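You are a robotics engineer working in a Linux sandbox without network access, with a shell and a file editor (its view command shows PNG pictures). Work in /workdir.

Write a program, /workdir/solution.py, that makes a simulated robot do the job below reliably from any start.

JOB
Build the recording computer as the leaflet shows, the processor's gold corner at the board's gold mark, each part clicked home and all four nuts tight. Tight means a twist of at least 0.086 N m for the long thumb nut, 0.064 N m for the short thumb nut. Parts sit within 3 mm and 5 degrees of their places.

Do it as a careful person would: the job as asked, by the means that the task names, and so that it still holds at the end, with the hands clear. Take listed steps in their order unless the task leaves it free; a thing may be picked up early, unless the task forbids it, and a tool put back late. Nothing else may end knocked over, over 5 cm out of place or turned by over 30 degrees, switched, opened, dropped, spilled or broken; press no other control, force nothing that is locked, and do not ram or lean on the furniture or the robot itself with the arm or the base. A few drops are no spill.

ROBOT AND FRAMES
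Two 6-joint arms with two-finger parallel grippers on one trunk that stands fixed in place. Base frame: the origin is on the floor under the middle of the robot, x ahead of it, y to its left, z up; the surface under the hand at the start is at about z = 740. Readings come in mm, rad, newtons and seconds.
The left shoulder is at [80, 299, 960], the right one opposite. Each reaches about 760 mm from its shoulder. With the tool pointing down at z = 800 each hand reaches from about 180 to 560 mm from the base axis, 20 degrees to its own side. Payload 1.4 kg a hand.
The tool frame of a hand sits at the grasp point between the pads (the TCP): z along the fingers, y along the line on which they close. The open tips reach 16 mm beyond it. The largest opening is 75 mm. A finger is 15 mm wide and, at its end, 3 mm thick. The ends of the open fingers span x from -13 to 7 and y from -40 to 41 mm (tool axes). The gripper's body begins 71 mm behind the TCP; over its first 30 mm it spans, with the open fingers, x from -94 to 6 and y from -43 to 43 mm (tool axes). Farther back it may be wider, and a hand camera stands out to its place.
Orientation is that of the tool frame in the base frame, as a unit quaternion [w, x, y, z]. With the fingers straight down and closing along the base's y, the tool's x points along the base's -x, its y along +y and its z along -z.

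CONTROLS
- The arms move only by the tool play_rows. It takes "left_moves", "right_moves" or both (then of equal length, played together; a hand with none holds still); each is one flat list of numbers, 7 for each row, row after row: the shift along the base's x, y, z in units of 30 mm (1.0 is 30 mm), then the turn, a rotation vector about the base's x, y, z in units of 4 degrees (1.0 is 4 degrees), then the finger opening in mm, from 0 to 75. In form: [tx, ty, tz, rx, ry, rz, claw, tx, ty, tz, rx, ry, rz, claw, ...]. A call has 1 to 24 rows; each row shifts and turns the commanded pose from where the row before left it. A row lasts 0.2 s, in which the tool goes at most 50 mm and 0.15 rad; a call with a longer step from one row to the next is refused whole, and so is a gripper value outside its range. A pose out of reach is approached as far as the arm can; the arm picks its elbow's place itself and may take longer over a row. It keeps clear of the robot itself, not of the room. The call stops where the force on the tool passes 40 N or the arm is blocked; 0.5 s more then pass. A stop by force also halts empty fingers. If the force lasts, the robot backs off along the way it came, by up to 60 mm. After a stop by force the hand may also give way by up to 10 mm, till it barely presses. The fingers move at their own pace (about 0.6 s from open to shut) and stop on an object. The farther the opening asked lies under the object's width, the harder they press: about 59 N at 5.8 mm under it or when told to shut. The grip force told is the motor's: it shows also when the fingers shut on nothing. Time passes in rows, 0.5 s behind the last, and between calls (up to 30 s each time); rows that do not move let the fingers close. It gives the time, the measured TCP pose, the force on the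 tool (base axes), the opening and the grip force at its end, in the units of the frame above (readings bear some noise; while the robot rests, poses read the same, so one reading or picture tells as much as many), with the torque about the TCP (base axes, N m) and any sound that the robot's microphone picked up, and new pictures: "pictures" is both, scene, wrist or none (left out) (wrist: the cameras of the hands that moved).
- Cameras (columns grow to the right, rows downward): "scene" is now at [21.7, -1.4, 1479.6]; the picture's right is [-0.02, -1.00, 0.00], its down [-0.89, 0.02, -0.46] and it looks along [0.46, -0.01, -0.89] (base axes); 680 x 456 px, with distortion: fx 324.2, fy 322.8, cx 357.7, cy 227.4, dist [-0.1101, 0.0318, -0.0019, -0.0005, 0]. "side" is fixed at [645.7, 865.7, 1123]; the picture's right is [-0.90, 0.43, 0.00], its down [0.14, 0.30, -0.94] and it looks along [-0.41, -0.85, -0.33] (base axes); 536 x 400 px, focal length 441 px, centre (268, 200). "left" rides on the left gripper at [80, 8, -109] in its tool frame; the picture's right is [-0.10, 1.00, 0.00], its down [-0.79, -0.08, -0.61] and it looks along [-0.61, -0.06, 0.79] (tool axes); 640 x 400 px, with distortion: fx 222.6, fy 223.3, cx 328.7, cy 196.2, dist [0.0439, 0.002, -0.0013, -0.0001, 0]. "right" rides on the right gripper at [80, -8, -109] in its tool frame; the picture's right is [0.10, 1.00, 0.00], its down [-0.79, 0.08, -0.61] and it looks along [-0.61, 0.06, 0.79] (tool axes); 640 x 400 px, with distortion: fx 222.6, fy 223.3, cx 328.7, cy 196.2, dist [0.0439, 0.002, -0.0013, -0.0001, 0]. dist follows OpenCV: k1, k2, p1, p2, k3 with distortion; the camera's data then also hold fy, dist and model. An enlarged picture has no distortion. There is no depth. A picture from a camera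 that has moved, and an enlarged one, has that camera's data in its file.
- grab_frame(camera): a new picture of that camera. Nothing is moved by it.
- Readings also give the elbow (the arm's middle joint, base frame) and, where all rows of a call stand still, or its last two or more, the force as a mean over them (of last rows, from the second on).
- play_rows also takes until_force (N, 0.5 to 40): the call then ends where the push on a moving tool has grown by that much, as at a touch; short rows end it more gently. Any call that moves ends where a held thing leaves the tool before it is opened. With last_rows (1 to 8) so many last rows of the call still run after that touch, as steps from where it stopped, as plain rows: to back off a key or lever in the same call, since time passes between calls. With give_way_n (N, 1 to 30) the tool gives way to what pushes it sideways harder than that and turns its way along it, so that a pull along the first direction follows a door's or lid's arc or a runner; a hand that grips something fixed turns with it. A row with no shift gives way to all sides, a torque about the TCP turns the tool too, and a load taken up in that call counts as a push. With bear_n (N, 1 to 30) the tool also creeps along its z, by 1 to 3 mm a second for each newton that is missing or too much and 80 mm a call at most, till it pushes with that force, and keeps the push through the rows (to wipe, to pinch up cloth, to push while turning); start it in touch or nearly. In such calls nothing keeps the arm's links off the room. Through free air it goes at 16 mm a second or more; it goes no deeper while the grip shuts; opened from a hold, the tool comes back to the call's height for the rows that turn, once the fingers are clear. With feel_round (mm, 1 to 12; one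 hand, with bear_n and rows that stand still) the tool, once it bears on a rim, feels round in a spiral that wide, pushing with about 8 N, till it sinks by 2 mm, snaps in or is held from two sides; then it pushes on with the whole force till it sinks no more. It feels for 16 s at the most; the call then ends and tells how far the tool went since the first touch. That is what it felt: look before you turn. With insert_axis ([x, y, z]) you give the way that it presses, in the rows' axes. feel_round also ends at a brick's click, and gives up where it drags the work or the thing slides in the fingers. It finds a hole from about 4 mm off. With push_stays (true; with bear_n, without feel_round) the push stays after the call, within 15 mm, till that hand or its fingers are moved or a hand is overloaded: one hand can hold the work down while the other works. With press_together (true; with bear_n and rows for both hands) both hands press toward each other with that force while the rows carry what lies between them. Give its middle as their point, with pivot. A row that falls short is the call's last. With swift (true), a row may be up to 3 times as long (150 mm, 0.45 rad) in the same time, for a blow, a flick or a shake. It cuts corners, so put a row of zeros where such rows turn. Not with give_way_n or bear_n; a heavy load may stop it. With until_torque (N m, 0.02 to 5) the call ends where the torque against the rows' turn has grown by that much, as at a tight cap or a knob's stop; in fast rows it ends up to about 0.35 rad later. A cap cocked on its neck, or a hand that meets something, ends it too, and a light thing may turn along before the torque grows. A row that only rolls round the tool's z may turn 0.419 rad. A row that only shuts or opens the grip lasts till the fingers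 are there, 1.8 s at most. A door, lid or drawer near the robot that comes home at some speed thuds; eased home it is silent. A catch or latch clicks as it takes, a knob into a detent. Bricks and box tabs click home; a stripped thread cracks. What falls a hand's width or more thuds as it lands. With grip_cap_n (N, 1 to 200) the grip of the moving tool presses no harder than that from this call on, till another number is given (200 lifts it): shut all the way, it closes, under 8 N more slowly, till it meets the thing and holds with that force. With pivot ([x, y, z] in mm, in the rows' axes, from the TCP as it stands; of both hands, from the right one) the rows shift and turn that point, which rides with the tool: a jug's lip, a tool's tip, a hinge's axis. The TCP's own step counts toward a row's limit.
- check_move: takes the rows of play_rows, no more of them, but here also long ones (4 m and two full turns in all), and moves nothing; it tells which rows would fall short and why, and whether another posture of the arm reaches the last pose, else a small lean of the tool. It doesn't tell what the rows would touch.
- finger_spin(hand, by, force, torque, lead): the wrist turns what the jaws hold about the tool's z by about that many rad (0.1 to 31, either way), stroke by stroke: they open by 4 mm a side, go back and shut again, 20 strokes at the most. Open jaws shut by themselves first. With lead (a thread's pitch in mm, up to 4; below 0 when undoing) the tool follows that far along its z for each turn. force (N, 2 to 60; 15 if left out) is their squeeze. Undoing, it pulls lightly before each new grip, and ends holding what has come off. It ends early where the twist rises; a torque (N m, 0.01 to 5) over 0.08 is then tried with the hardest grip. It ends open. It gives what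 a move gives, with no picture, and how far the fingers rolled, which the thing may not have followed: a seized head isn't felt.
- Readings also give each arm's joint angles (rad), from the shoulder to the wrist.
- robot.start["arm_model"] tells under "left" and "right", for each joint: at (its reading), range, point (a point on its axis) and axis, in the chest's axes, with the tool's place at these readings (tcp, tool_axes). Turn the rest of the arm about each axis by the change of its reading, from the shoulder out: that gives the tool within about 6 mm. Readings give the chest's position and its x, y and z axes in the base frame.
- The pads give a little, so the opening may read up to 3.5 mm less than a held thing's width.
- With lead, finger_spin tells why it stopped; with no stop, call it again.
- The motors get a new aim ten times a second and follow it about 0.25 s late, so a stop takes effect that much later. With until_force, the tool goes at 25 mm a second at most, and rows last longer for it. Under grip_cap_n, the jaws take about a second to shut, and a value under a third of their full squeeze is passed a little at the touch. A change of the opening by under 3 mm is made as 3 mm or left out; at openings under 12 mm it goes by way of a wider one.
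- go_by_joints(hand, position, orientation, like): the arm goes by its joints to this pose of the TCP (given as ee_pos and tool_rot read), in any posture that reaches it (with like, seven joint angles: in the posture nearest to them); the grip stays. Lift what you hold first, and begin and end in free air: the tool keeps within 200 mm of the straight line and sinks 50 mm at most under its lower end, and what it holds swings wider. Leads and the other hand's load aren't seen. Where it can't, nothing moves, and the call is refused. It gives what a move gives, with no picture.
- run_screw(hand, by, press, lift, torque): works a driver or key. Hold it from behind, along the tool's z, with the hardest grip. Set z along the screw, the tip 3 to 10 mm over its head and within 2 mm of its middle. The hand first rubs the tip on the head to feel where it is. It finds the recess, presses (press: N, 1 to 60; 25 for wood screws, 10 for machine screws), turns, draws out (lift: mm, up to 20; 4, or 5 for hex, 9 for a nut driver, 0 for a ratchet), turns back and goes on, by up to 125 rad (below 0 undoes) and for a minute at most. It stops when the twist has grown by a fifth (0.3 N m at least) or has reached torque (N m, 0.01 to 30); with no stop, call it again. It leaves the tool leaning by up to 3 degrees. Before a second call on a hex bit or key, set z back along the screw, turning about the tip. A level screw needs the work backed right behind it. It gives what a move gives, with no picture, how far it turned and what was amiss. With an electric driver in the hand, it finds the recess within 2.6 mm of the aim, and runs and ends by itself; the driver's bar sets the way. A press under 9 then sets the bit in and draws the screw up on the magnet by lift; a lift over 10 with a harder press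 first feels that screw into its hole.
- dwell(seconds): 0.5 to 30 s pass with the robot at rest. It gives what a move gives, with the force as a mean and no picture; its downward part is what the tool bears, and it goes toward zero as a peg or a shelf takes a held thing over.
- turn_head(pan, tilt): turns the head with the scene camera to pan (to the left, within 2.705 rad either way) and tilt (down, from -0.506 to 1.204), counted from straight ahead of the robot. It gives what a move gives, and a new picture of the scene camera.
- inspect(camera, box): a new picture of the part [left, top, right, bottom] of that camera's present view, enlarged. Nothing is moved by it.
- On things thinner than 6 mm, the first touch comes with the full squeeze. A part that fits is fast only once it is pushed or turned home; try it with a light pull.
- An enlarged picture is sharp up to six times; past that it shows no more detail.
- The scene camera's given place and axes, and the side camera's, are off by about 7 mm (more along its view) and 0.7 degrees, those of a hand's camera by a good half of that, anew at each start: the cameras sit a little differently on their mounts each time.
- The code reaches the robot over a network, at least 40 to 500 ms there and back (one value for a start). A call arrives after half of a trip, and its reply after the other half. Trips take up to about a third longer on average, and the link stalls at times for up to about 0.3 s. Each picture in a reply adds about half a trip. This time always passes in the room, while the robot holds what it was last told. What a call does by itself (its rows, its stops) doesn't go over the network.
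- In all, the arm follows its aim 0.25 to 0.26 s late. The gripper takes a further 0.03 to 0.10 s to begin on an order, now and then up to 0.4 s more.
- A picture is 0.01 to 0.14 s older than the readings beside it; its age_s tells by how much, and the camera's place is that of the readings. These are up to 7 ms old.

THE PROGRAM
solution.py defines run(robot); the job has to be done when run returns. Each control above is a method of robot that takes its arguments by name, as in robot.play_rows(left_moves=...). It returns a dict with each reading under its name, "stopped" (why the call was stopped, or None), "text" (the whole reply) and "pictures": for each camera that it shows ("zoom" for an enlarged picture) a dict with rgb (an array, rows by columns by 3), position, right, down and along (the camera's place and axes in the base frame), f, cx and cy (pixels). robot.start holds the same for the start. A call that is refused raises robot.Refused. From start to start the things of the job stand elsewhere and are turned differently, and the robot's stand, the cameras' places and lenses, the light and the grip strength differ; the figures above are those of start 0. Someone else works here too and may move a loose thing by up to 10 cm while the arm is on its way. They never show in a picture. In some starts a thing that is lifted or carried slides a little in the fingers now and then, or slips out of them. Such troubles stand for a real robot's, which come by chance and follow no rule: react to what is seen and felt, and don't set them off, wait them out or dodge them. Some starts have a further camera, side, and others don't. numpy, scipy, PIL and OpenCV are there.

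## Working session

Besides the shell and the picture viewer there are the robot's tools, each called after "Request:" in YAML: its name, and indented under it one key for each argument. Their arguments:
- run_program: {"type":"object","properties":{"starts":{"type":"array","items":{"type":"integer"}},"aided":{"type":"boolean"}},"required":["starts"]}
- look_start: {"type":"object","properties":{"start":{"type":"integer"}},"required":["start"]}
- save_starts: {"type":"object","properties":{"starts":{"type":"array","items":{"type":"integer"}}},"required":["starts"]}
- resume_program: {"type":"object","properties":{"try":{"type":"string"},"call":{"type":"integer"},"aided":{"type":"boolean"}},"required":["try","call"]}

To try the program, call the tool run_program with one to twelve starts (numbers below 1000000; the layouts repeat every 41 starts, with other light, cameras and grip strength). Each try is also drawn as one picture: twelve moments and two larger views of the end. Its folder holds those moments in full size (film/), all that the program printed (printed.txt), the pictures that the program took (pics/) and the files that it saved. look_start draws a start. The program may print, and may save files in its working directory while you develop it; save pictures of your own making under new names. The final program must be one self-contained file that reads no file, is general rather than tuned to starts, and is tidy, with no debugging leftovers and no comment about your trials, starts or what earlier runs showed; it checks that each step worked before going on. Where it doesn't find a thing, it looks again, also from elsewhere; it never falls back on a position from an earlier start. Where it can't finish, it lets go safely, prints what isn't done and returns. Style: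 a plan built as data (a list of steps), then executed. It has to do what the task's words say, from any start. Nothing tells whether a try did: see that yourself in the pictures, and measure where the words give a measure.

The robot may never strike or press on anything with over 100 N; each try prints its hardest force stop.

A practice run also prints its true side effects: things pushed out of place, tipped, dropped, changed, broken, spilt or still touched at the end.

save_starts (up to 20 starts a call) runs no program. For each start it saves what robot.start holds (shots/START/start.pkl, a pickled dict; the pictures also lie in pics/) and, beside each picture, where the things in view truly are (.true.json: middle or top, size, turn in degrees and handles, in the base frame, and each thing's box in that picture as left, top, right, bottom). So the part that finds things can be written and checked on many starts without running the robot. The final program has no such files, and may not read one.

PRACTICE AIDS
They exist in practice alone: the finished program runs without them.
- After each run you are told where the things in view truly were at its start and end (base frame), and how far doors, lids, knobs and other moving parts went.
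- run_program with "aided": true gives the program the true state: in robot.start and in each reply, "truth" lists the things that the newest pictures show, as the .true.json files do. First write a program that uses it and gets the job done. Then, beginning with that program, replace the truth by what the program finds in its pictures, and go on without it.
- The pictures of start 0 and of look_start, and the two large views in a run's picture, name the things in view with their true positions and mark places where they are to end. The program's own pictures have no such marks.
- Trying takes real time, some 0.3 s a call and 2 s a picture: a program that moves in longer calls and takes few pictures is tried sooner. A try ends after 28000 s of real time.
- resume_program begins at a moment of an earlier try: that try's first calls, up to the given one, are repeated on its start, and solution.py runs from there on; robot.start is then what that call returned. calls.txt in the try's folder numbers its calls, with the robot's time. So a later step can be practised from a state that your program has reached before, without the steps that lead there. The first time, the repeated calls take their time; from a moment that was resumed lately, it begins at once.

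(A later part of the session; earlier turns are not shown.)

```bash
cd /workdir; ls; wc -l src/*; cat build.py
```

```text
build.py
ck
dev
exp
pics
runs
shots
snap
solution.py
src
src_030
start0
v
      0 src/__pycache__
    257 src/a_geometry.py
    279 src/b_models.py
    450 src/c_vision.py
    155 src/d_finding.py
     27 src/devlog.py
    344 src/e_arm.py
    219 src/f_bench.py
    282 src/g_planning.py
    387 src/h_skills.py
      6 src/header.txt
     89 src/i_job.py
   2495 total
"""python build.py dev|final"""
import sys,glob,re
if sys.argv[1]=='dev':
    import shutil,time,os
    d='/workdir/snap/%d'%time.time(); shutil.copytree('/workdir/src',d,ignore=shutil.ignore_patterns('__pycache__'))
    open('/workdir/solution.py','w').write("import sys; sys.path.insert(0,'%s')\nfrom i_job import *\n"%d)
else:
    parts=[]
    for f in sorted(glob.glob('/workdir/src/[a-i]_*.py')):
        lines=[]
        for l in open(f).read().split('\n'):
            if re.match(r'from [a-i]_\w+ import \*',l) or l.endswith('# dev') or re.match(r'\s*(LOG|SHOT|MARK)\(',l): continue
            lines.append(l.replace('# final: ',''))
        parts.append('\n'.join(lines).strip('\n'))
    head=open('/workdir/src/header.txt').read()
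    open(sys.argv[2] if len(sys.argv)>2 else '/workdir/solution.py','w').write(head+'\n\n\n'.join(parts)+'\n')wc: src/__pycache__: Is a directory
```

```bash
cd /workdir; cat src/header.txt src/a_geometry.py src/b_models.py
```

```text
"""Builds the recording computer with two arms.

The head's camera surveys the table. The hands' cameras find their own poses from the grain of the table and the
board, which corrects the arms' readings, and they find the parts by fitting their shapes to the edges in close-ups.
A planner picks the arm and the grasps for each part. PLAN, at the end, lists the steps in the leaflet's order.
"""
import functools
import itertools
import math
from collections import Counter
from dataclasses import dataclass

import cv2
import numpy as np
from scipy.sparse.csgraph import dijkstra
from scipy.spatial import ConvexHull
from scipy.spatial.transform import Rotation

TABLE = 740.0
HANDS = {"left": -1, "right": 1}
X, Y, Z = np.eye(3)
PI = np.pi
rad = np.radians
norm = np.linalg.norm
from devlog import LOG, SHOT, ST, MARK, RESUME  # dev


class Trouble(Exception):
    """A move or a step did not work as planned."""


class Astray(Trouble):
    """Something is not where it was taken to be."""


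# ---------------------------------------------------------------- poses (4 x 4, mm)

def shift(x=0.0, y=0.0, z=0.0):
    T = np.eye(4)
    T[:3, 3] = x, y, z
    return T


def turn(vector):
    T = np.eye(4)
    T[:3, :3] = cv2.Rodrigues(np.array(vector, float))[0]
    return T


def turn_of(T):
    return Rotation.from_matrix(T[:3, :3]).as_rotvec()


def at(T, point):
    """The pose T, moved to a point."""
    T = T.copy()
    T[:3, 3] = point
    return T


def axes(x, y, z, point=(0, 0, 0)):
    T = shift(*point)
    T[:3, :3] = np.array([x, y, z], float).T
    return T


def inv(T):
    return axes(*T[:3, :3], -T[:3, 3] @ T[:3, :3])


def apply(T, points):
    return np.asarray(points, float) @ T[:3, :3].T + T[:3, 3]


def nudged(T, step):
    """T turned about its own origin by step[:3] and shifted by step[3:], in the outer axes."""
    return at(turn(step[:3]) @ T, T[:3, 3] + step[3:])


def about(point, T):
    """The move T, made about a point."""
    return shift(*point) @ T @ shift(*-np.asarray(point))


def step_to(A, B):
    return np.r_[turn_of(B @ inv(A)), B[:3, 3] - A[:3, 3]]


def apart(A, B):
    """Distance in mm and angle in degrees between two poses."""
    step = step_to(A, B)
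    return norm(step[3:]), np.degrees(norm(step[:3]))


def unit(v):
    return v / np.maximum(norm(v, axis=-1, keepdims=True), 1e-9)


def yaw_of(T):
    return np.arctan2(T[1, 0], T[0, 0])


def flat(x, y, yaw, z=TABLE):
    return shift(x, y, z) @ turn(Z * yaw)


def downward(yaw, tilt=0.0, point=(0, 0, 0)):
    """A tool that points down, tipped forward by a tilt."""
    return at(turn(Z * yaw) @ turn(Y * (PI - tilt)), point)


def swing(a, b):
    """The least turn that takes direction a to direction b."""
    return turn(unit(np.cross(a, b)) * np.arccos(np.clip(unit(a) @ unit(b), -1, 1)))


# ---------------------------------------------------------------- shapes

class Shape:
    """Convex solids for sight and clearance, edges for fitting, and coloured spots for telling things apart.

    A row of edges holds a point, a direction, a weight by length for searching, and a more even one for fitting.
    """

    def __init__(self, spacing=2.5):
        self.spacing = spacing
        self.solids = []
        self.corners = []
        self.rollers = []
        self.wire = np.zeros((0, 3))
        self.edges = np.zeros((0, 8))
        self.spots = {}

    def _along(self, a, b, least=1):
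        count = max(least, int(round(norm(b - a) / self.spacing)))
        return a + np.outer((np.arange(count) + 0.5) / count, b - a)

    def line(self, a, b, weight=1.0):
        a, b = np.array(a, float), np.array(b, float)
        if weight:
            length = norm(b - a)
            points = self._along(a, b, min(4, math.ceil(length)))
            weights = weight * np.array([length / self.spacing, 4 * min(length, length ** 0.4 * 2) ** 0.7]) / len(points)
            self.edges = np.vstack([self.edges, [np.r_[p, unit(b - a), weights] for p in points]])
        return self

    def loop(self, corners, weight=1.0):
        for a, b in zip(corners, np.roll(corners, 1, axis=0)):
            self.line(a, b, weight)
        return self

    def rect(self, xs, ys, z, weight=1.0):
        return self.loop([(xs[i], ys[j], z) for i, j in ((0, 0), (1, 0), (1, 1), (0, 1))], weight)

    def ring(self, x, y, z, radius, weight=1.0):
        count = max(12, int(2 * PI * radius / self.spacing))
        a = np.arange(count) * 2 * PI / count
        points = np.c_[x + radius * np.cos(a), y + radius * np.sin(a), np.full(count, z)]
        tangents = np.c_[-np.sin(a), np.cos(a), 0 * a]
        if weight:
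            weights = np.tile([weight, weight * 20 * radius ** 0.4 / count], (count, 1))
            self.edges = np.vstack([self.edges, np.c_[points, tangents, weights]])
        return self

    def solid(self, corners):
        corners = np.array(corners, float)
        hull = ConvexHull(corners)
        middle = corners.mean(0)
        self.solids.append((np.unique(hull.equations.round(5), axis=0), middle, norm(corners - middle, axis=1).max()))
        self.corners.append(corners)
        wire = [corners[hull.vertices]]
        for face, others, plane in zip(hull.simplices, hull.neighbors, hull.equations):
            for k, other in enumerate(others):
                a, b = np.delete(face, k)
                if tuple(plane) < tuple(hull.equations[other]) and plane[:3] @ hull.equations[other][:3] < 0.99:
                    wire.append(self._along(corners[a], corners[b]))
        self.wire = np.vstack([self.wire] + wire)
        return self

    def box(self, xs, ys, zs, top=1.0, sides=1.0, foot=1.0):
        """A box; top, sides and foot weigh its edges in a fit."""
        self.solid(list(itertools.product(xs, ys, zs)))
        self.rect(xs, ys, zs[1], top).rect(xs, ys, zs[0], foot)
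        for x, y in itertools.product(xs, ys):
            self.line((x, y, zs[0]), (x, y, zs[1]), sides)
        return self

    def rod(self, x, y, radius, zs, top=1.0, sides=1.0, foot=1.0):
        a = np.arange(8) * PI / 4
        self.solid([(x + radius * np.cos(t), y + radius * np.sin(t), z) for t in a for z in zs])
        self.ring(x, y, zs[1], radius, top).ring(x, y, zs[0], radius, foot)
        if sides:
            self.rollers.append((self._along(np.array([x, y, zs[0]]), np.array([x, y, zs[1]])), radius, sides))
        return self

    def paint(self, colour, xs, ys, zs, count=5):
        grid = [np.linspace(*span, count) if np.ndim(span) else [span] for span in (xs, ys, zs)]
        return self.dots(colour, list(itertools.product(*grid)))

    def dots(self, colour, points):
        self.spots[colour] = np.vstack([self.spots.get(colour, np.zeros((0, 3))), points])
        return self

    def outline(self, eye):
        """Edge points, their directions and weights as seen from an eye, with the flanks of rods."""
        rows = [self.edges]
        for axis, radius, weight in self.rollers:
            aside = unit(np.cross(Z, eye - axis[0])) * radius
            rows += [np.c_[axis + s * aside, np.tile(np.r_[Z, weight, weight * 5 / len(axis) ** 0.6], (len(axis), 1))] for s in (1, -1)]
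        return np.vstack(rows)

    def hides(self, eye, points, margin=-0.1):
        """Which points lie behind or in the shape, grown by a margin, as seen from an eye."""
        hidden = np.zeros(len(points), bool)
        length = norm(points - eye, axis=1)
        ways = (points - eye) / np.maximum(length, 1e-6)[:, None]
        for planes, middle, size in self.solids:
            depth = np.clip(ways @ (middle - eye), 0, length)
            near = np.flatnonzero(~hidden & (norm(eye + ways * depth[:, None] - middle, axis=1) < size + 2 * abs(margin)))
            if len(near):
                rate = ways[near] @ planes[:, :3].T
                rate[abs(rate) < 1e-9] = 1e-9
                meet = (margin - planes[:, :3] @ eye - planes[:, 3]) / rate
                enter = np.where(rate < 0, meet, 0).max(1)
                leave = np.where(rate > 0, meet, np.inf).min(1)
                hidden[near] = (enter < leave) & (enter < length[near] - 0.2)
        return hidden

    def distance(self, points, enough):
        """The least distance from points to the shape, exact only below `enough`."""
        least = enough
        for planes, middle, size in self.solids:
            near = points[((points - middle) ** 2).sum(1) < (size + max(least, 0)) ** 2]
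            if len(near):
                least = min(least, (near @ planes[:, :3].T + planes[:, 3]).max(1).min())
        return least

    def ball(self):
        if not hasattr(self, "_ball"):
            middle = (self.wire.max(0) + self.wire.min(0)) / 2
            self._ball = middle, norm(self.wire - middle, axis=1).max()
        return self._ball


def hidden(bodies, eye, points, margin=-0.1):
    """Which points are hidden by any of the bodies, given as (shape, pose)."""
    result = np.zeros(len(points), bool)
    for shape, T in bodies:
        back = inv(T)
        result |= shape.hides(apply(back, eye), apply(back, points), margin)
    return result


def clearance(movers, bodies, enough=12.0):
    """The least gap between two lists of bodies, exact only below `enough`."""
    least = enough
    for (a, A), (b, B) in itertools.product(movers, bodies):
        (middle_a, size_a), (middle_b, size_b) = a.ball(), b.ball()
        if norm(apply(A, middle_a) - apply(B, middle_b)) < size_a + size_b + least:
            T = inv(B) @ A
            least = b.distance(apply(T, a.wire), least)
            least = a.distance(apply(inv(T), b.wire), least)
    return least
from a_geometry import *


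# ---------------------------------------------------------------- the robot's own shapes

def pm(half, middle=0.0):
    return middle - half, middle + half


def finger_shape(side):
    """One finger, its inner face at y = 0."""
    shape = Shape(3.0)
    levels = ((16, -5, 3), (3, -17, 5.1), (-11, -33, 7.6), (-35, -72, 17), (-60, -100, 22))
    for pair in zip(levels, levels[1:]):
        shape.solid([(x, y, z) for z, back, thick in pair
                     for x, y in ((6.3, 0), (back, 0), (6.3, side * thick), (back, side * 0.6 * thick))])
    return shape


def finger_outline(opening):
    """The edges of both fingers that the hand's camera sees."""
    shape = Shape(1.0)
    outer = ((3.06, 14.4), (4.93, 3.9), (6.5, -5.1), (7.6, -11.1), (10.06, -17.1), (13.4, -25.1))
    inner = ((6.3, 16), (-4.6, 16), (-7.7, 12.9), (-16.7, 2.9), (-23, -7.1))
    for side in (1, -1):
        y = side * opening / 2
        for chain in ([(6.3, y + side * t, z) for t, z in outer], [(x, y, z) for x, z in inner]):
            for a, b in zip(chain, chain[1:]):
                shape.line(a, b)
        shape.line((6.3, y + side * 0.4, 16), (6.3, y + side * 2.4, 16), 4)
    return shape


FINGERS = {side: finger_shape(side) for side in (1, -1)}
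PALM = (Shape(8.0).box((-96, 8), pm(44), (-87, -58)).rod(-44, 0, 34, (-200, -85)).box((-85, 5), pm(40), (-280, -195))
        .box((-20, 70), pm(14), (-135, -115)).box((62, 100), pm(26), (-140, -104)))
FOREARM_SHAPE = Shape(15.0).rod(0, 0, 48, (-35, 280))
TRUNK = Shape(15.0).box((-100, 165), pm(432), (798, 866)).box((-100, 115), pm(250), (600, 800))
TABLE_TOP = Shape(400.0).box((0, 1200), pm(1000), (TABLE - 200, TABLE))


def finger_bodies(tool, opening):
    return [(shape, tool @ shift(y=side * opening / 2)) for side, shape in FINGERS.items()]


def hand_bodies(tool, opening):
    return finger_bodies(tool, opening) + [(PALM, tool)]


# ---------------------------------------------------------------- the frame with its board; z = 0 is the table

BOARD_TOP = 26.4
MEMORY_SLOTS = [(x, 41.8) for x in (-82, 82, -104, 104)]
STUDS = [(x, 50) for x in (-52, 52)]
POSTS = [(-141, -58.2), (-141, -103.1)]
BAYS = [(145, 30), (173, 30)]


def frame_shape():
    shape = Shape(4.0).box((-156, 192), pm(130), (8.6, 12.6), foot=0.3).box(pm(122), pm(122), (24.8, BOARD_TOP), foot=0.3)

    def socket(xs, ys, top):
        shape.box(xs, ys, (BOARD_TOP, top), foot=0.5)

    for x, y in MEMORY_SLOTS:
        socket(pm(3.47, x), pm(71, y), 32.4)
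    socket((-110.5, -19.5), pm(4.04, -58), 37.4)
    socket((-110.5, -83), pm(4.04, -103), 37.4)
    socket(pm(14, 82), pm(14, -82), 31.4)
    socket(pm(23.5), pm(23.5, 50), 31.4)
    for x, y in itertools.product((-18.5, 18.5), (31.5, 68.5)):
        shape.box(pm(5, x), pm(5, y), (31.4, 34.4), 0, 0, 0)
    for x, y in STUDS:
        shape.rod(x, y, 3.6, (BOARD_TOP, 40), 0.3, 0.3, 0).rod(x, y, 2, (40, 57), 0.3, 0.3, 0)
    for x, y in POSTS:
        shape.rod(x, y, 4.6, (12.6, 91.3), 0.5, 0.3, 0).rod(x, y, 2, (91.3, 102), 0.5, 0.3, 0)
    for x, y in BAYS:
        shape.box(pm(8.1, x), pm(39.8, y), (12.6, 32.6))
    shape.box(pm(42), (84, 106), (BOARD_TOP, 37), 0, 0, 0)
    shape.paint("green", (-60, 60), (-115, -15), BOARD_TOP).paint("green", (-68, -30), (20, 80), BOARD_TOP, 3)
    return shape.paint("grey", (128, 186), (-124, -50), 12.6).paint("grey", (-152, -130), (-30, 124), 12.6)


# ---------------------------------------------------------------- the parts; z = 0 is a part's lowest point

def processor_shape():
    shape = Shape(1.5).box(pm(20), pm(20), (0, 2), sides=0, foot=0.5).box(pm(19.1), pm(19.1), (2, 6.2), foot=0.3)
    shape.line((-5.1, -19.1, 6.2), (-19.1, -5.1, 6.2), 3)
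    shape.dots("gold", [(x - 17, y - 17, 6.2) for x in (0, 2, 4, 6) for y in (0, 2, 4, 6) if x + y < 8])
    return shape.paint("grey", (-5, 16), (-5, 16), 6.2)


def heat_sink_shape():
    shape = Shape().box(pm(60), pm(9), (4, 7), sides=0, foot=0.3).box(pm(28), pm(28), (7, 36.1), top=0.3)
    shape.box(pm(28), pm(28), (36.1, 41.1), foot=0).rect(pm(25.3), pm(25.3), 41.1).box(pm(18), pm(18), (0, 4), 0, 0, 0)
    for x in (-52, 52):
        shape.ring(x, 0, 7, 2.7).paint("grey", pm(4, 0.8 * x), pm(6), 7, 3)
    return shape.paint("grey", pm(23), pm(23), 41.1)


def fan_shape():
    shape = Shape().box(pm(25), pm(25), (0, 20)).ring(0, 0, 20, 23.4, 0.5)
    shape.dots("blue", [(r * np.cos(a), r * np.sin(a), 20) for r in (12, 16, 19) for a in np.arange(16) * PI / 8])
    return shape.dots("grey", [(x, y, 20) for x in (-22, 22) for y in (-22, 22)] + [(0, 0, 20)])


def chip_cooler_shape():
    shape = Shape(2.0).box(pm(18), pm(18), (5.4, 21)).box(pm(10), pm(10), (0, 5.4), 0, 0, 0)
    return shape.paint("purple", pm(16), pm(16), 21, 7)


def nut_shape(height, colour):
    shape = Shape(1.5).rod(0, 0, 10, (height - 12, height), 1, 0.5, 0.4).rod(0, 0, 5.5, (0, height - 12), 0, 0.4, 0.5)
    shape.ring(0, 0, height, 2.25, 1.5).ring(0, 0, 0, 2.25, 1.5)
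    around = [(np.cos(a), np.sin(a)) for a in np.arange(12) * PI / 6]
    rings = ((7, height), (4.5, height), (4, 0), (10, height - 6), (5.5, 0.5 * (height - 12)), (8, height - 12))
    return shape.dots(colour, [(r * c, r * s, z) for r, z in rings for c, s in around])


def memory_shape():
    shape = Shape(3.0).box(pm(3.3), pm(65.2), (6.8, 38.8)).box(pm(0.8), pm(66.7), (0, 6.8), 0, 0.3, 0.3)
    shape.rect(pm(2.4), pm(60), 39).paint("grey", 0, pm(56), 39, 12)
    for x, ys in itertools.product((-3.3, 3.3), ((-61, -25), (25, 61))):
        shape.paint("red", x, ys, (16, 35), 4)
    return shape


def card_shape(length, tongue):
    """A card; x = 0 at the hole in its tab, y = 0 in its board."""
    shape = Shape(3.0).box((-7.8, 14.5), pm(8), (62.2, 63), 2, 0, 0).ring(0, 0, 63, 3).box((14.1, 15), (-14, 6.2), (9, 63))
    return shape.box((15, length), pm(0.8), (9.2, 61.4), foot=0.7).box((32.7, tongue), pm(0.8), (0, 9.2), 0, 1, 1)


def graphics_shape():
    shape = card_shape(165, 119.3).box((43, 157), (-15.8, -0.8), (11, 58.5), 0.7, 0.7, 0.7)
    shape.paint("grey", (25, 158), 0.8, (15, 55), 7).paint("grey", (48, 152), -15.8, (15, 55), 7)
    return shape.paint("grey", (48, 152), (-12, -4), 58.5)


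def sound_shape():
    shape = card_shape(127.6, 55.8).box((55.1, 118.4), (-11.5, -0.8), (14, 56.4), 0.6, 0.6, 0.6)
    shape.box((15, 29), (-10.9, -0.8), (13, 54), 0.4, 0.4, 0.4)
    shape.paint("blue", (25, 122), 0.8, (15, 55), 7).paint("blue", (58, 114), -11.5, (18, 51), 6)
    return shape.paint("blue", (58, 114), (-9, -3), 56.4)


def drive_shape():
    shape = Shape(3.0).box(pm(3.5), pm(35), (0, 100), foot=0.5)
    shape.loop([(-3.55, y, z) for y, z in ((-27.6, 39.5), (27.6, 39.5), (27.6, 88.5), (-27.6, 88.5))])
    for y in (-1, 1):
        shape.paint("orange", -3.5, pm(1.5, 24.5 * y), (43, 85), 4).paint("grey", -3.5, 31.5 * y, (30, 95))
    return shape.paint("orange", -3.5, pm(22), (42, 45), 4).paint("grey", 0, pm(30), 100, 8)


# ---------------------------------------------------------------- what else stands on the table

def pin_board_shape():
    shape = Shape(4.0).box(pm(100), pm(22), (0, 10), foot=0.5)
    for x in (-75, -25, 25, 75):
        shape.rod(x, 0, 2, (10, 20), 0.2, 0, 0)
    return shape


def leaflet_shape(height):
    """The leaflet on its stand, up to a height."""
    lean = 0.27 * height
    shape = Shape(5.0).solid([(x, y, z) for y in pm(210) for x, z in ((0, 0), (lean, height), (2.2 * lean, 0))])
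    shape.line((-0.2, -210, 1), (-0.2, 210, 1))
    for y in pm(210):
        shape.line((-0.2, y, 1), (lean - 0.2, y, height), 3)
    return shape.paint("grey", 1.2, pm(204), 5, 40)


# ---------------------------------------------------------------- kinds of things

@dataclass(eq=False)
class Rest:
    """A way to lie: the side that points down, the height of what bears it, and how far it may stray from both."""
    down: np.ndarray
    height: float = 0.0
    degrees: float = 0.5
    mm: float = 0.5
    rare: bool = False
    level: tuple = (0, 0, 0)    # an axis about which it cannot lean


@dataclass(eq=False)
class Grasp:
    pose: np.ndarray            # of the tool, in the part's frame
    width: float
    cost: float


def pinch(axis, width, points, cost=0.0):
    """Grasps that close along an axis at one of the points, the best point first, with the fingers at any angle."""
    first = np.roll(axis, 1)
    for point, sign, angle in itertools.product(points, (1, -1), rad(np.arange(0, 360, 15))):
        way = apply(turn(axis * angle), first)
        pose = axes(np.cross(sign * axis, way), sign * axis, way, point) @ shift(-0.7, 0, -12)
        yield Grasp(pose, width, cost + norm(np.subtract(point, points[0])) / 40)


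@dataclass(eq=False)
class Kind:
    name: str
    shape: Shape
    colour: str                 # what gives it away in a picture
    folds: int                  # how many turns about its z leave it the same; 0 if it is round
    rests: list
    pinches: list = ()

    def resting(self, rest, yaw):
        """Its pose in that rest, with its middle over the origin."""
        T = turn(Z * yaw) @ (turn(Y * PI) if rest.down[2] > 0.99 else swing(rest.down, -Z))
        x, y, _ = apply(T, self.shape.ball()[0])
        return shift(-x, -y, TABLE + rest.height - apply(T, self.shape.wire)[:, 2].min()) @ T

    def likenesses(self):
        """The turns that leave it the same."""
        return np.array([turn(Z * a) for a in np.linspace(0, 2 * PI, self.folds or 24, endpoint=False)])

    def grasps(self):
        """Its grasps in which nothing but the pads touches it."""
        body = [(self.shape, np.eye(4))]
        return [grasp for entry in self.pinches for grasp in pinch(*entry)
                if clearance(finger_bodies(grasp.pose, grasp.width + 2), body, 1) > 0
                and clearance([(PALM, grasp.pose)], body, 6) > 5]


def block(name, length, width, height):
    return Kind(name, Shape(4.0).box(pm(length / 2), pm(width / 2), (0, height), foot=0.5), "", 2, [Rest(-Z)])


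def tumbled(*downs):
    return [Rest(down, 0, 3, 3, True) for down in downs]


def nut_rests(side):
    return [Rest(down, height, degrees) for down, degrees in ((-Z, 0.5), (Z, 0.5), (side, 3)) for height in (0, 10)]


def upright(*heights):
    return [(0, 0, z) for z in heights]


CARD_RESTS = [Rest(-Z, 8, 2, level=Y)] + [Rest(side * Y, 0, 6, 6) for side in (1, -1)] + [
    Rest(unit(side * Y + lean * Z), 3, 8, 6, True) for side in (1, -1) for lean in (0.3, -0.3)]

FRAME = Kind("frame", frame_shape(), "green", 1, [Rest(-Z, 8.6 + dz, 0.3, 15) for dz in (0, -14, 14)])
LEAFLET_FOOT = Kind("leaflet", leaflet_shape(60), "", 1, [Rest(-Z)])
LEAFLET = Kind("leaflet", leaflet_shape(320), "", 1, [Rest(-Z)])
PIN_BOARD = Kind("pin board", pin_board_shape(), "", 2, [Rest(-Z)])
MEMORY_RACK = block("memory rack", 132, 151, 14)
CARD_RACK = block("card rack", 170, 122, 16)
STAND = block("stand", 140, 90, 18)
PROCESSOR = Kind("processor", processor_shape(), "gold", 1, [Rest(-Z, 26), Rest(-Z, rare=True)] + tumbled(Z),
                 [(axis, 40, upright(4.5, 6, 7.5)) for axis in (X, Y)])
HEAT_SINK = Kind("heat sink", heat_sink_shape(), "grey", 2, [Rest(-Z)] + tumbled(Z, Y),
                 [(axis, 56, upright(26, 33)) for axis in (X, Y)])
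LONG_NUT = Kind("long nut", nut_shape(46, "grey"), "", 0, nut_rests(unit(X - 0.132 * Z)), [(Y, 20, upright(39))])
FAN = Kind("fan", fan_shape(), "blue", 4, [Rest(-Z)] + tumbled(X), [(X, 50, upright(12, 15))])
MEMORY = Kind("memory stick", memory_shape(), "red", 2, [Rest(-Z, 6.5, 3, level=X)] + tumbled(X),
              [(X, 6.6, [(0, y, z) for y in (0, 14, 35, 55) for z in (26, 32)]), (Z, 39, [(0, 0, 19.5), (0, 35, 19.5)], 1)])
CHIP_COOLER = Kind("chip cooler", chip_cooler_shape(), "purple", 4, [Rest(-Z)] + tumbled(X), [(X, 36, upright(12, 15))])
GRAPHICS = Kind("graphics card", graphics_shape(), "grey", 1, CARD_RESTS,
                [(Y, 16.6, [(x, -7.5, z) for x, z in ((76, 44), (60, 44), (95, 44), (120, 44), (145, 35))]),
                 (Z, 61.4, [(x, y, 30.7) for x in (90, 65, 112) for y in (0, -4)], 0.3),
                 (Z, 47.5, [(x, -8, 34.75) for x in (90, 65, 120)], 0.3)])
SOUND = Kind("sound card", sound_shape(), "blue", 1, CARD_RESTS,
             [(Y, 12.3, [(x, -5.35, z) for x, z in ((64, 44), (80, 44), (105, 44), (64, 26), (105, 26))]),
              (Y, 1.6, [(42, 0, z) for z in (50, 56, 18)]),
              (Z, 52.2, [(x, y, 35.3) for x in (70, 100) for y in (0, -4)], 0.3),
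              (Z, 42.4, [(x, -7, 35.2) for x in (70, 100)], 0.3)])
SHORT_NUT = Kind("short nut", nut_shape(17, "gold"), "gold", 0, nut_rests(X), [(Y, 20, upright(10, 12.5))])
DRIVE = Kind("drive", drive_shape(), "orange", 1, [Rest(-Z, 5, 2, level=X)] + tumbled(X, -X),
             [(X, 7, [(0, 0, 80), (0, 0, 90), (0, 20, 80), (0, -20, 80), (0, 20, 50), (0, -20, 50), (0, 0, 20)]),
              (Y, 70, upright(80, 92, 62, 45), 1.0)])
```

```bash
cd /workdir; cat src/e_arm.py
```

```text
from d_finding import *


# ---------------------------------------------------------------- kinematics

UPPER_ARM, FOREARM, ELBOW_BEND, WRIST = 264.0, 252.24, 0.2402, 74.0
WRIST_TO_TOOL = np.array([44.0, 0.0, 166.3])
LOWEST = np.array([-2.583, -1.535, 0.035, -1.535, 0.035, -2.059])
HIGHEST = np.array([3.019, 2.059, 3.054, 1.535, 3.106, 2.059])
GIVE = rad([0.14, 0.14, 0.27, 3.7, 3.7, 3.7])       # how far a joint yields to 1 N m
PLAY = rad(0.12)                                    # half the backlash of a joint
TRAIL = np.r_[rad([3] * 3), [20] * 3]               # the most that a command is corrected
HAND_CORNERS = np.array([(x, y, z) for x, half, z in ((0, 40, 14), (0, 44, -30), (8, 44, -70), (-50, 44, -50), (-96, 44, -70),
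                                                      (100, 26, -120)) for y in (-half, 0, half)])


def joint_places(side, q):
    """Shoulder, elbow and the two wrist points."""
    angles = np.array([q[1], q[1] + q[2] - ELBOW_BEND, q[1] + q[2] + q[3]])
    lengths = np.array([UPPER_ARM, FOREARM, WRIST])
    out, up = (np.r_[0, np.cumsum(lengths * part(angles))] for part in (np.sin, np.cos))
    return np.c_[60 + (20 + out) * np.cos(q[0]), side * ((20 + out) * np.sin(q[0]) - 300), 960 + up]


def tool_pose(side, q):
    T = turn(Z * side * q[0]) @ turn(Y * (q[1] + q[2] + q[3])) @ turn(X * side * (q[4] - PI / 2)) @ turn(Z * side * q[5])
    return at(T, joint_places(side, q)[3] + T[:3, :3] @ WRIST_TO_TOOL)


def joints_for(side, T):
    """The joint angles for tool poses; the arm is stretched for those out of reach."""
    x, y, z = np.moveaxis(T[..., :3, 3] - T[..., :3, :3] @ WRIST_TO_TOOL - (60, -300 * side, 960), -1, 0)
    yaw = np.arctan2(y, x)
    c, s = np.cos(yaw)[..., None], np.sin(yaw)[..., None]
    ahead, aside = c * T[..., 0, :3] + s * T[..., 1, :3], c * T[..., 1, :3] - s * T[..., 0, :3]
    pitch = np.arctan2(ahead[..., 2], T[..., 2, 2]) % (2 * PI)
    out, up = np.hypot(x, y) - 20 - WRIST * np.sin(pitch), z - WRIST * np.cos(pitch)
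    cosine = (out * out + up * up - UPPER_ARM ** 2 - FOREARM ** 2) / (2 * UPPER_ARM * FOREARM)
    bend = np.arccos(np.clip(cosine, -1, 1))
    lift = np.arctan2(out, up) - np.arctan2(FOREARM * np.sin(bend), UPPER_ARM + FOREARM * np.cos(bend))
    return np.stack([side * yaw, lift, bend + ELBOW_BEND, pitch - lift - bend - ELBOW_BEND,
                     PI / 2 - side * np.arcsin(np.clip(aside[..., 2], -1, 1)), side * np.arctan2(aside[..., 0], aside[..., 1])], -1)


def room_of(q):
    """How far joint angles are from the limits and the singular poses, even if the arm has to stretch a few mm more."""
    half = (q[..., 2] - ELBOW_BEND) / 2
    stretch = half - np.arccos(np.minimum(np.cos(half) + 0.007, 1))
    return np.min([np.minimum(q - LOWEST, HIGHEST - q).min(-1), HIGHEST[3] - q[..., 3] - stretch,
                   1.2 - abs(q[..., 4] - PI / 2), 1.4 * half - 0.105], axis=0)


def fold(side, q, T):
    """The gap (mm) between the hand and its own upper arm."""
    out = np.stack([np.cos(q[..., :1]), side * np.sin(q[..., :1]), 0 * q[..., :1]], -1)
    along = out * np.sin(q[..., 1, None, None]) + Z * np.cos(q[..., 1, None, None])
    points = HAND_CORNERS @ np.swapaxes(T[..., :3, :3], -1, -2) + T[..., None, :3, 3] - (60, -300 * side, 960) - 20 * out
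    return norm(points - along * np.clip((points * along).sum(-1, keepdims=True), -60, UPPER_ARM), axis=-1).min(-1) - 45


def gravity(side, q):
    """The torque (N m) of the arm's own weight at each joint."""
    places, T = joint_places(side, q), tool_pose(side, q)
    centres = np.vstack([(places[:3] + places[1:]) / 2, places[3], apply(T, (-42, 0, -95))])
    weights = 0.00981 * np.array([1.47, 0.98, 0.47, 0.4, 0.9])
    pitch = np.array([-side * np.sin(q[0]), np.cos(q[0]), 0])
    hinges = [pitch, pitch, pitch, side * np.cross(pitch, unit(places[3] - places[2])), side * T[:3, 2]]
    levers = [weights[k:] @ (centres[k:] - places[min(k, 3)]) for k in range(5)]
    return np.r_[0, (np.cross(levers, -Z) * hinges).sum(1)]


class Calibration:
    """A Kalman filter on how the true pose of a tool differs from the pose that is read.

    Its state holds six values each for the arm's base, the joints' offsets, their sag, the tool,
    and a rest in each joint that is forgotten as the arm moves on.
    """
    MEAN = np.r_[np.zeros(12), rad([0, 0.03, 0.08, 0.5, 0.7, 0.5]), np.zeros(12)]
    SPREAD = np.r_[rad([1] * 3), [9] * 3, rad([2.5] * 6), rad([0.01, 0.03, 0.06, 0.3, 0.3, 0.1]),
                   rad([0.5] * 3), [1.5] * 3, rad([0.12] * 6)]

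    def __init__(self, side, q):
        self.side = side
        self.q = q
        self.heading = np.zeros(6)
        self.state = self.MEAN.copy()
        self.cover = np.diag(self.SPREAD ** 2)

    def slip(self, q, state):
        """True joint angles less those read."""
        offset, sag, _, rest = state[6:].reshape(4, 6)
        load = gravity(self.side, q)
        lean = np.tanh(load / 0.08)
        return offset + sag * load + PLAY * (lean - (1 - abs(lean)) * self.heading) + rest

    def true_pose(self, state=None, q=None):
        """The true pose of the tool when these joint angles are read."""
        state, q = self.state if state is None else state, self.q if q is None else q
        middle = tool_pose(self.side, q + self.slip(q, state))
        return nudged(np.eye(4), state[:6]) @ middle @ nudged(np.eye(4), state[18:24])

    def bare_joints(self, T):
        return joints_for(self.side, inv(nudged(np.eye(4), self.state[:6])) @ T @ inv(nudged(np.eye(4), self.state[18:24])))

    def joints(self, T):
        """The joint angles that are read when the tool truly is at T."""
        q = self.bare_joints(T)
        return q - self.slip(q, self.state)

    def room(self, T):
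        """The room that the joints have left when the tool truly is at these poses."""
        bare = self.bare_joints(T)
        read = bare - self.state[6:12] - self.state[12:18] * (0, 8, 5.5, 0, 0, 0)
        wrist = T[..., :3, 3] - T[..., :3, :3] @ WRIST_TO_TOOL
        room = np.array(np.min([room_of(read), room_of(bare), (wrist[..., 0] - 100) / 400], axis=0))
        bent = (room > 0) & (bare[..., 2] > 2.1)
        room[bent] = np.minimum(room[bent], fold(self.side, bare[bent], T[bent]) / 200)
        return room[()]

    def moved(self, q):
        change, self.q = q - self.q, q
        self.heading = np.clip(self.heading + change / PLAY, -1, 1)
        keep = np.r_[np.ones(24), np.full(6, np.exp(-norm(change) / 0.8 - min(5 * norm(change), 0.02)))]
        self.state *= keep
        self.cover = self.cover * np.outer(keep, keep) + np.diag((1 - keep ** 2) * self.SPREAD ** 2)

    def slopes(self, state, mount):
        here = self.true_pose(state) @ mount
        steps = np.diag(1e-3 * self.SPREAD)
        return np.array([step_to(here, self.true_pose(state + step) @ mount) for step in steps]).T / steps.diagonal()

    def observe(self, mount, seen, cover):
        """Takes in where a point of the hand was seen; False if that is too unlikely."""
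        state = self.state
        for _ in range(2):
            J = self.slopes(state, mount)
            miss = step_to(self.true_pose(state) @ mount, seen) + J @ (state - self.state)
            total = J @ self.cover @ J.T + cover
            gain = np.linalg.solve(total, J @ self.cover).T
            state = self.state + gain @ miss
        if miss @ np.linalg.solve(total, miss) > 150:
            return False
        self.state, self.cover = state, self.cover - gain @ total @ gain.T
        return True


# ---------------------------------------------------------------- an arm

def between(A, B, mm, angle):
    """Poses on the straight way from A to B, in steps no longer than given."""
    step = step_to(A, B)
    count = max(1, math.ceil(norm(step[3:]) / mm), math.ceil(norm(step[:3]) / angle))
    return [nudged(A, step * k / count) for k in range(1, count + 1)]


class Arm:
    """One arm, moved and read in true poses."""

    def __init__(self, rig, hand):
        self.rig = rig
        self.hand = hand
        self.side = HANDS[hand]
        self.command = self.reading
        self.trail = np.zeros(6)
        self.opening = 75.0
        self.lens = rig.lenses[hand]
        self.mount = inv(self.reading) @ self.lens.pose
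        self.calibration = Calibration(self.side, joints_for(self.side, self.reading))
        self.held = None
        self.hold = None            # the held thing's pose in the tool's frame
        self.grasped = None         # the hold as it was taken, how far (mm) that may be off, and the opening then

    def read(self, name):
        return np.array(self.rig.readings[f"{self.hand}_{name}"], float)

    @property
    def reading(self):
        return at(turn(Rotation.from_quat(np.roll(self.read("tool_rot"), -1)).as_rotvec()), self.read("ee_pos"))

    @property
    def width(self):
        return float(self.read("grip_width"))

    @property
    def pose(self):
        return self.calibration.true_pose()

    def bodies(self, T, opening=None):
        """The hand and the forearm with the tool at a pose."""
        opening = max(self.opening, self.width) if opening is None else opening
        _, elbow, wrist, _ = joint_places(self.side, self.calibration.bare_joints(T))
        return hand_bodies(T, opening) + [(FOREARM_SHAPE, at(swing(Z, elbow - wrist), wrist))]

    def update(self):
        self.calibration.moved(joints_for(self.side, self.reading))
        if self.held:
            self.held.pose = self.pose @ self.hold

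    def play(self, commands, opening=None, **options):
        """Plays one row for each commanded pose. Gives the last reply."""
        self.opening = self.opening if opening is None else float(np.clip(opening, 0, 75))
        commands = [T for A, B in zip([self.command] + commands, commands) for T in between(A, B, 48, 0.147)]
        for first in range(0, len(commands), 24):
            path = [self.command] + commands[first:first + 24]
            steps = [step_to(A, B) for A, B in zip(path, path[1:])]
            rows = [float(v) for step in steps for v in (*step[3:] / 30, *step[:3] / rad(4), self.opening)]
            reply = self.rig.call("play_rows", **{self.hand + "_moves": rows}, **options)
            self.command = path[-1]
            if "lies on the row" in reply["text"]:
                path = [T for A, B in zip(path, path[1:]) for T in between(A, B, 0.3, 0.005)]
                self.command = min(path, key=lambda T: sum(apart(T, self.reading)))
            elif reply["stopped"] or "out of reach" in reply["text"] and sum(apart(self.command, self.reading)) > 4:
                self.command, reply["stopped"] = self.reading, reply["stopped"] or "out of reach"
            if reply["stopped"]:
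                break
        return reply

    def command_for(self, T, force):
        """The command under which the tool truly is at a pose while its fingertips push with a force."""
        q = self.calibration.joints(T)
        if np.any(force):
            tips = np.array([apply(tool_pose(self.side, q + step), 12 * Z) for step in 1e-3 * np.eye(7, 6)])
            q = q + GIVE * ((tips[:6] - tips[6]) @ force)
        return nudged(tool_pose(self.side, q), self.trail)

    def follow(self, poses, opening=None, force=0, **options):
        """Goes through true poses, a row for each."""
        return self.play([self.command_for(T, force) for T in poses], opening, **options)

    def go(self, T, pace=12.0, opening=None, **options):
        """Goes straight to a pose at so many mm a row."""
        return self.follow(between(self.pose, T, pace, pace / 250), opening, **options)

    def settle(self, T, mm):
        """Corrects the command until the tool rests within about so many mm of a pose."""
        for count in range(9):
            miss = step_to(self.pose, T)
            if max(norm(miss[3:] * (1, 1, 0.6)), 70 * norm(miss[:3])) < mm + 0.05 * count:
                break
            self.trail = np.clip(self.trail + 0.6 * miss, -TRAIL, TRAIL)
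            if self.follow([T])["stopped"]:
                self.trail = np.zeros(6)
                break

    def feel(self, radius):
        """Lets the robot feel round for a hole below, and eases the push afterwards."""
        up = self.reading[:3, :3] @ self.pose[2, :3]
        reply = self.play([self.command] * 2, bear_n=9, feel_round=radius, insert_axis=(-up).tolist())
        LOG("  felt", [l for l in reply["text"].splitlines() if "touch" in l or "feel" in l], self.read("force"))
        if not reply["stopped"]:
            reply = self.play([shift(*k * up) @ self.command for k in range(1, 9)], until_force=2)
            LOG("  eased", reply["stopped"], self.read("force"))
        self.command, self.trail = self.reading, np.zeros(6)

    def grip(self, opening, force=200):
        return self.play([self.command], opening, grip_cap_n=force)

    def has_hold(self):
        """Whether the held thing is still between the pads."""
        return abs(self.width - self.grasped[2]) < max(1.5, 0.1 * self.grasped[2]) and self.width > 0.2 * self.grasped[2]

    def picture(self, box, tool=None):
        """An enlarged picture by the hand's camera, with the tool at its own pose unless one is given."""
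        shot, tool = self.rig.inspect(self.hand, box), self.pose if tool is None else tool
        return Picture(shot["rgb"], shot["f"], (shot["cx"], shot["cy"]), tool @ self.mount, finger_bodies(tool, self.width))

    def close_up(self, points, tool=None):
        tool = self.pose if tool is None else tool
        return self.picture(self.lens.box(apply(inv(tool @ self.mount), points), 4), tool)

    def find_mount(self):
        """Finds the camera's place on the hand from the outline of the fingers."""
        views = []
        for opening in (40, 75):
            self.grip(opening)
            picture = self.picture(self.lens.box(apply(inv(self.mount), [(0, -52, 0), (0, 52, 0)]), 0))
            picture.pose, picture.screens = self.mount, []
            views.append((finger_outline(self.width), picture))
        tries = []
        for x, y in itertools.product((-8, -4, 0, 4, 8), (-6, -2, 2, 6)):
            T, total = shift(x, y), 0.0
            for reaches, (shape, picture) in zip(((3, 1.5), (1.5,), (1.5,)), views + views[:1]):
                T, share, _ = fit(shape, T, [picture], [], spread(0.4, 5), reaches, np.eye(4))
                total += share
            tries.append((total, T))
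        total, T = max(tries, key=lambda entry: entry[0])
        prior, guess = spread(0.25, 5), np.eye(4)
        for shape, picture in views:
            T, share, prior = fit(shape, T, [picture], [], prior, (0.8, 0.5), guess)
            guess = T
        self.mount = inv(T) @ self.mount
        return share


class Lens:
    """Where points fall in the plain view of a camera."""

    def __init__(self, shot):
        self.pose = camera_pose(shot)
        self.size = np.array(shot["rgb"].shape[1::-1])
        self.matrix = np.array([[shot["f"], 0, shot["cx"]], [0, shot.get("fy", shot["f"]), shot["cy"]], [0, 0, 1]])
        self.dist = np.array(shot.get("dist", np.zeros(5)), float)

    def pixels(self, points):
        """Pixels of points that are given in the camera's own frame."""
        points = np.array(points, float)
        points[:, 2] = np.maximum(points[:, 2], norm(points[:, :2], axis=1) / 1.8 + 1)
        return cv2.projectPoints(points, np.zeros(3), np.zeros(3), self.matrix, self.dist)[0][:, 0]

    def box(self, points, margin):
        """The smallest box, shaped like the whole view, that shows these points."""
        pixels = np.clip(self.pixels(points), 0, self.size)
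        half = self.size * np.clip(((np.ptp(pixels, axis=0) + 2 * margin) / self.size).max(), 1 / 6, 1) / 2
        middle = np.clip((pixels.min(0) + pixels.max(0)) / 2, half, self.size - half)
        return [int(round(v)) for v in np.r_[middle - half, middle + half]]


class Rig:
    """The robot's controls, its newest readings and its two arms."""

    def __init__(self, robot):
        self.robot = robot
        self.readings = {key: value for key, value in robot.start.items() if key != "pictures"}
        self.lenses = {name: Lens(shot) for name, shot in robot.start["pictures"].items()}
        self.arms = [Arm(self, hand) for hand in HANDS]
        self.sounds = ""

    def ask(self, control, **arguments):
        try:
            reply = getattr(self.robot, control)(**arguments)
        except self.robot.Refused as refusal:
            raise Trouble(f"{control} was refused: {refusal}") from refusal
        self.sounds += "".join(line for line in reply["text"].splitlines() if line.startswith("heard"))
        return reply

    def call(self, control, **arguments):
        reply = self.ask(control, **arguments)
        self.readings.update({key: value for key, value in reply.items() if key != "pictures"})
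        for arm in self.arms:
            arm.update()
        return reply

    def inspect(self, camera, box):
        return self.ask("inspect", camera=camera, box=box)["pictures"]["zoom"]
```

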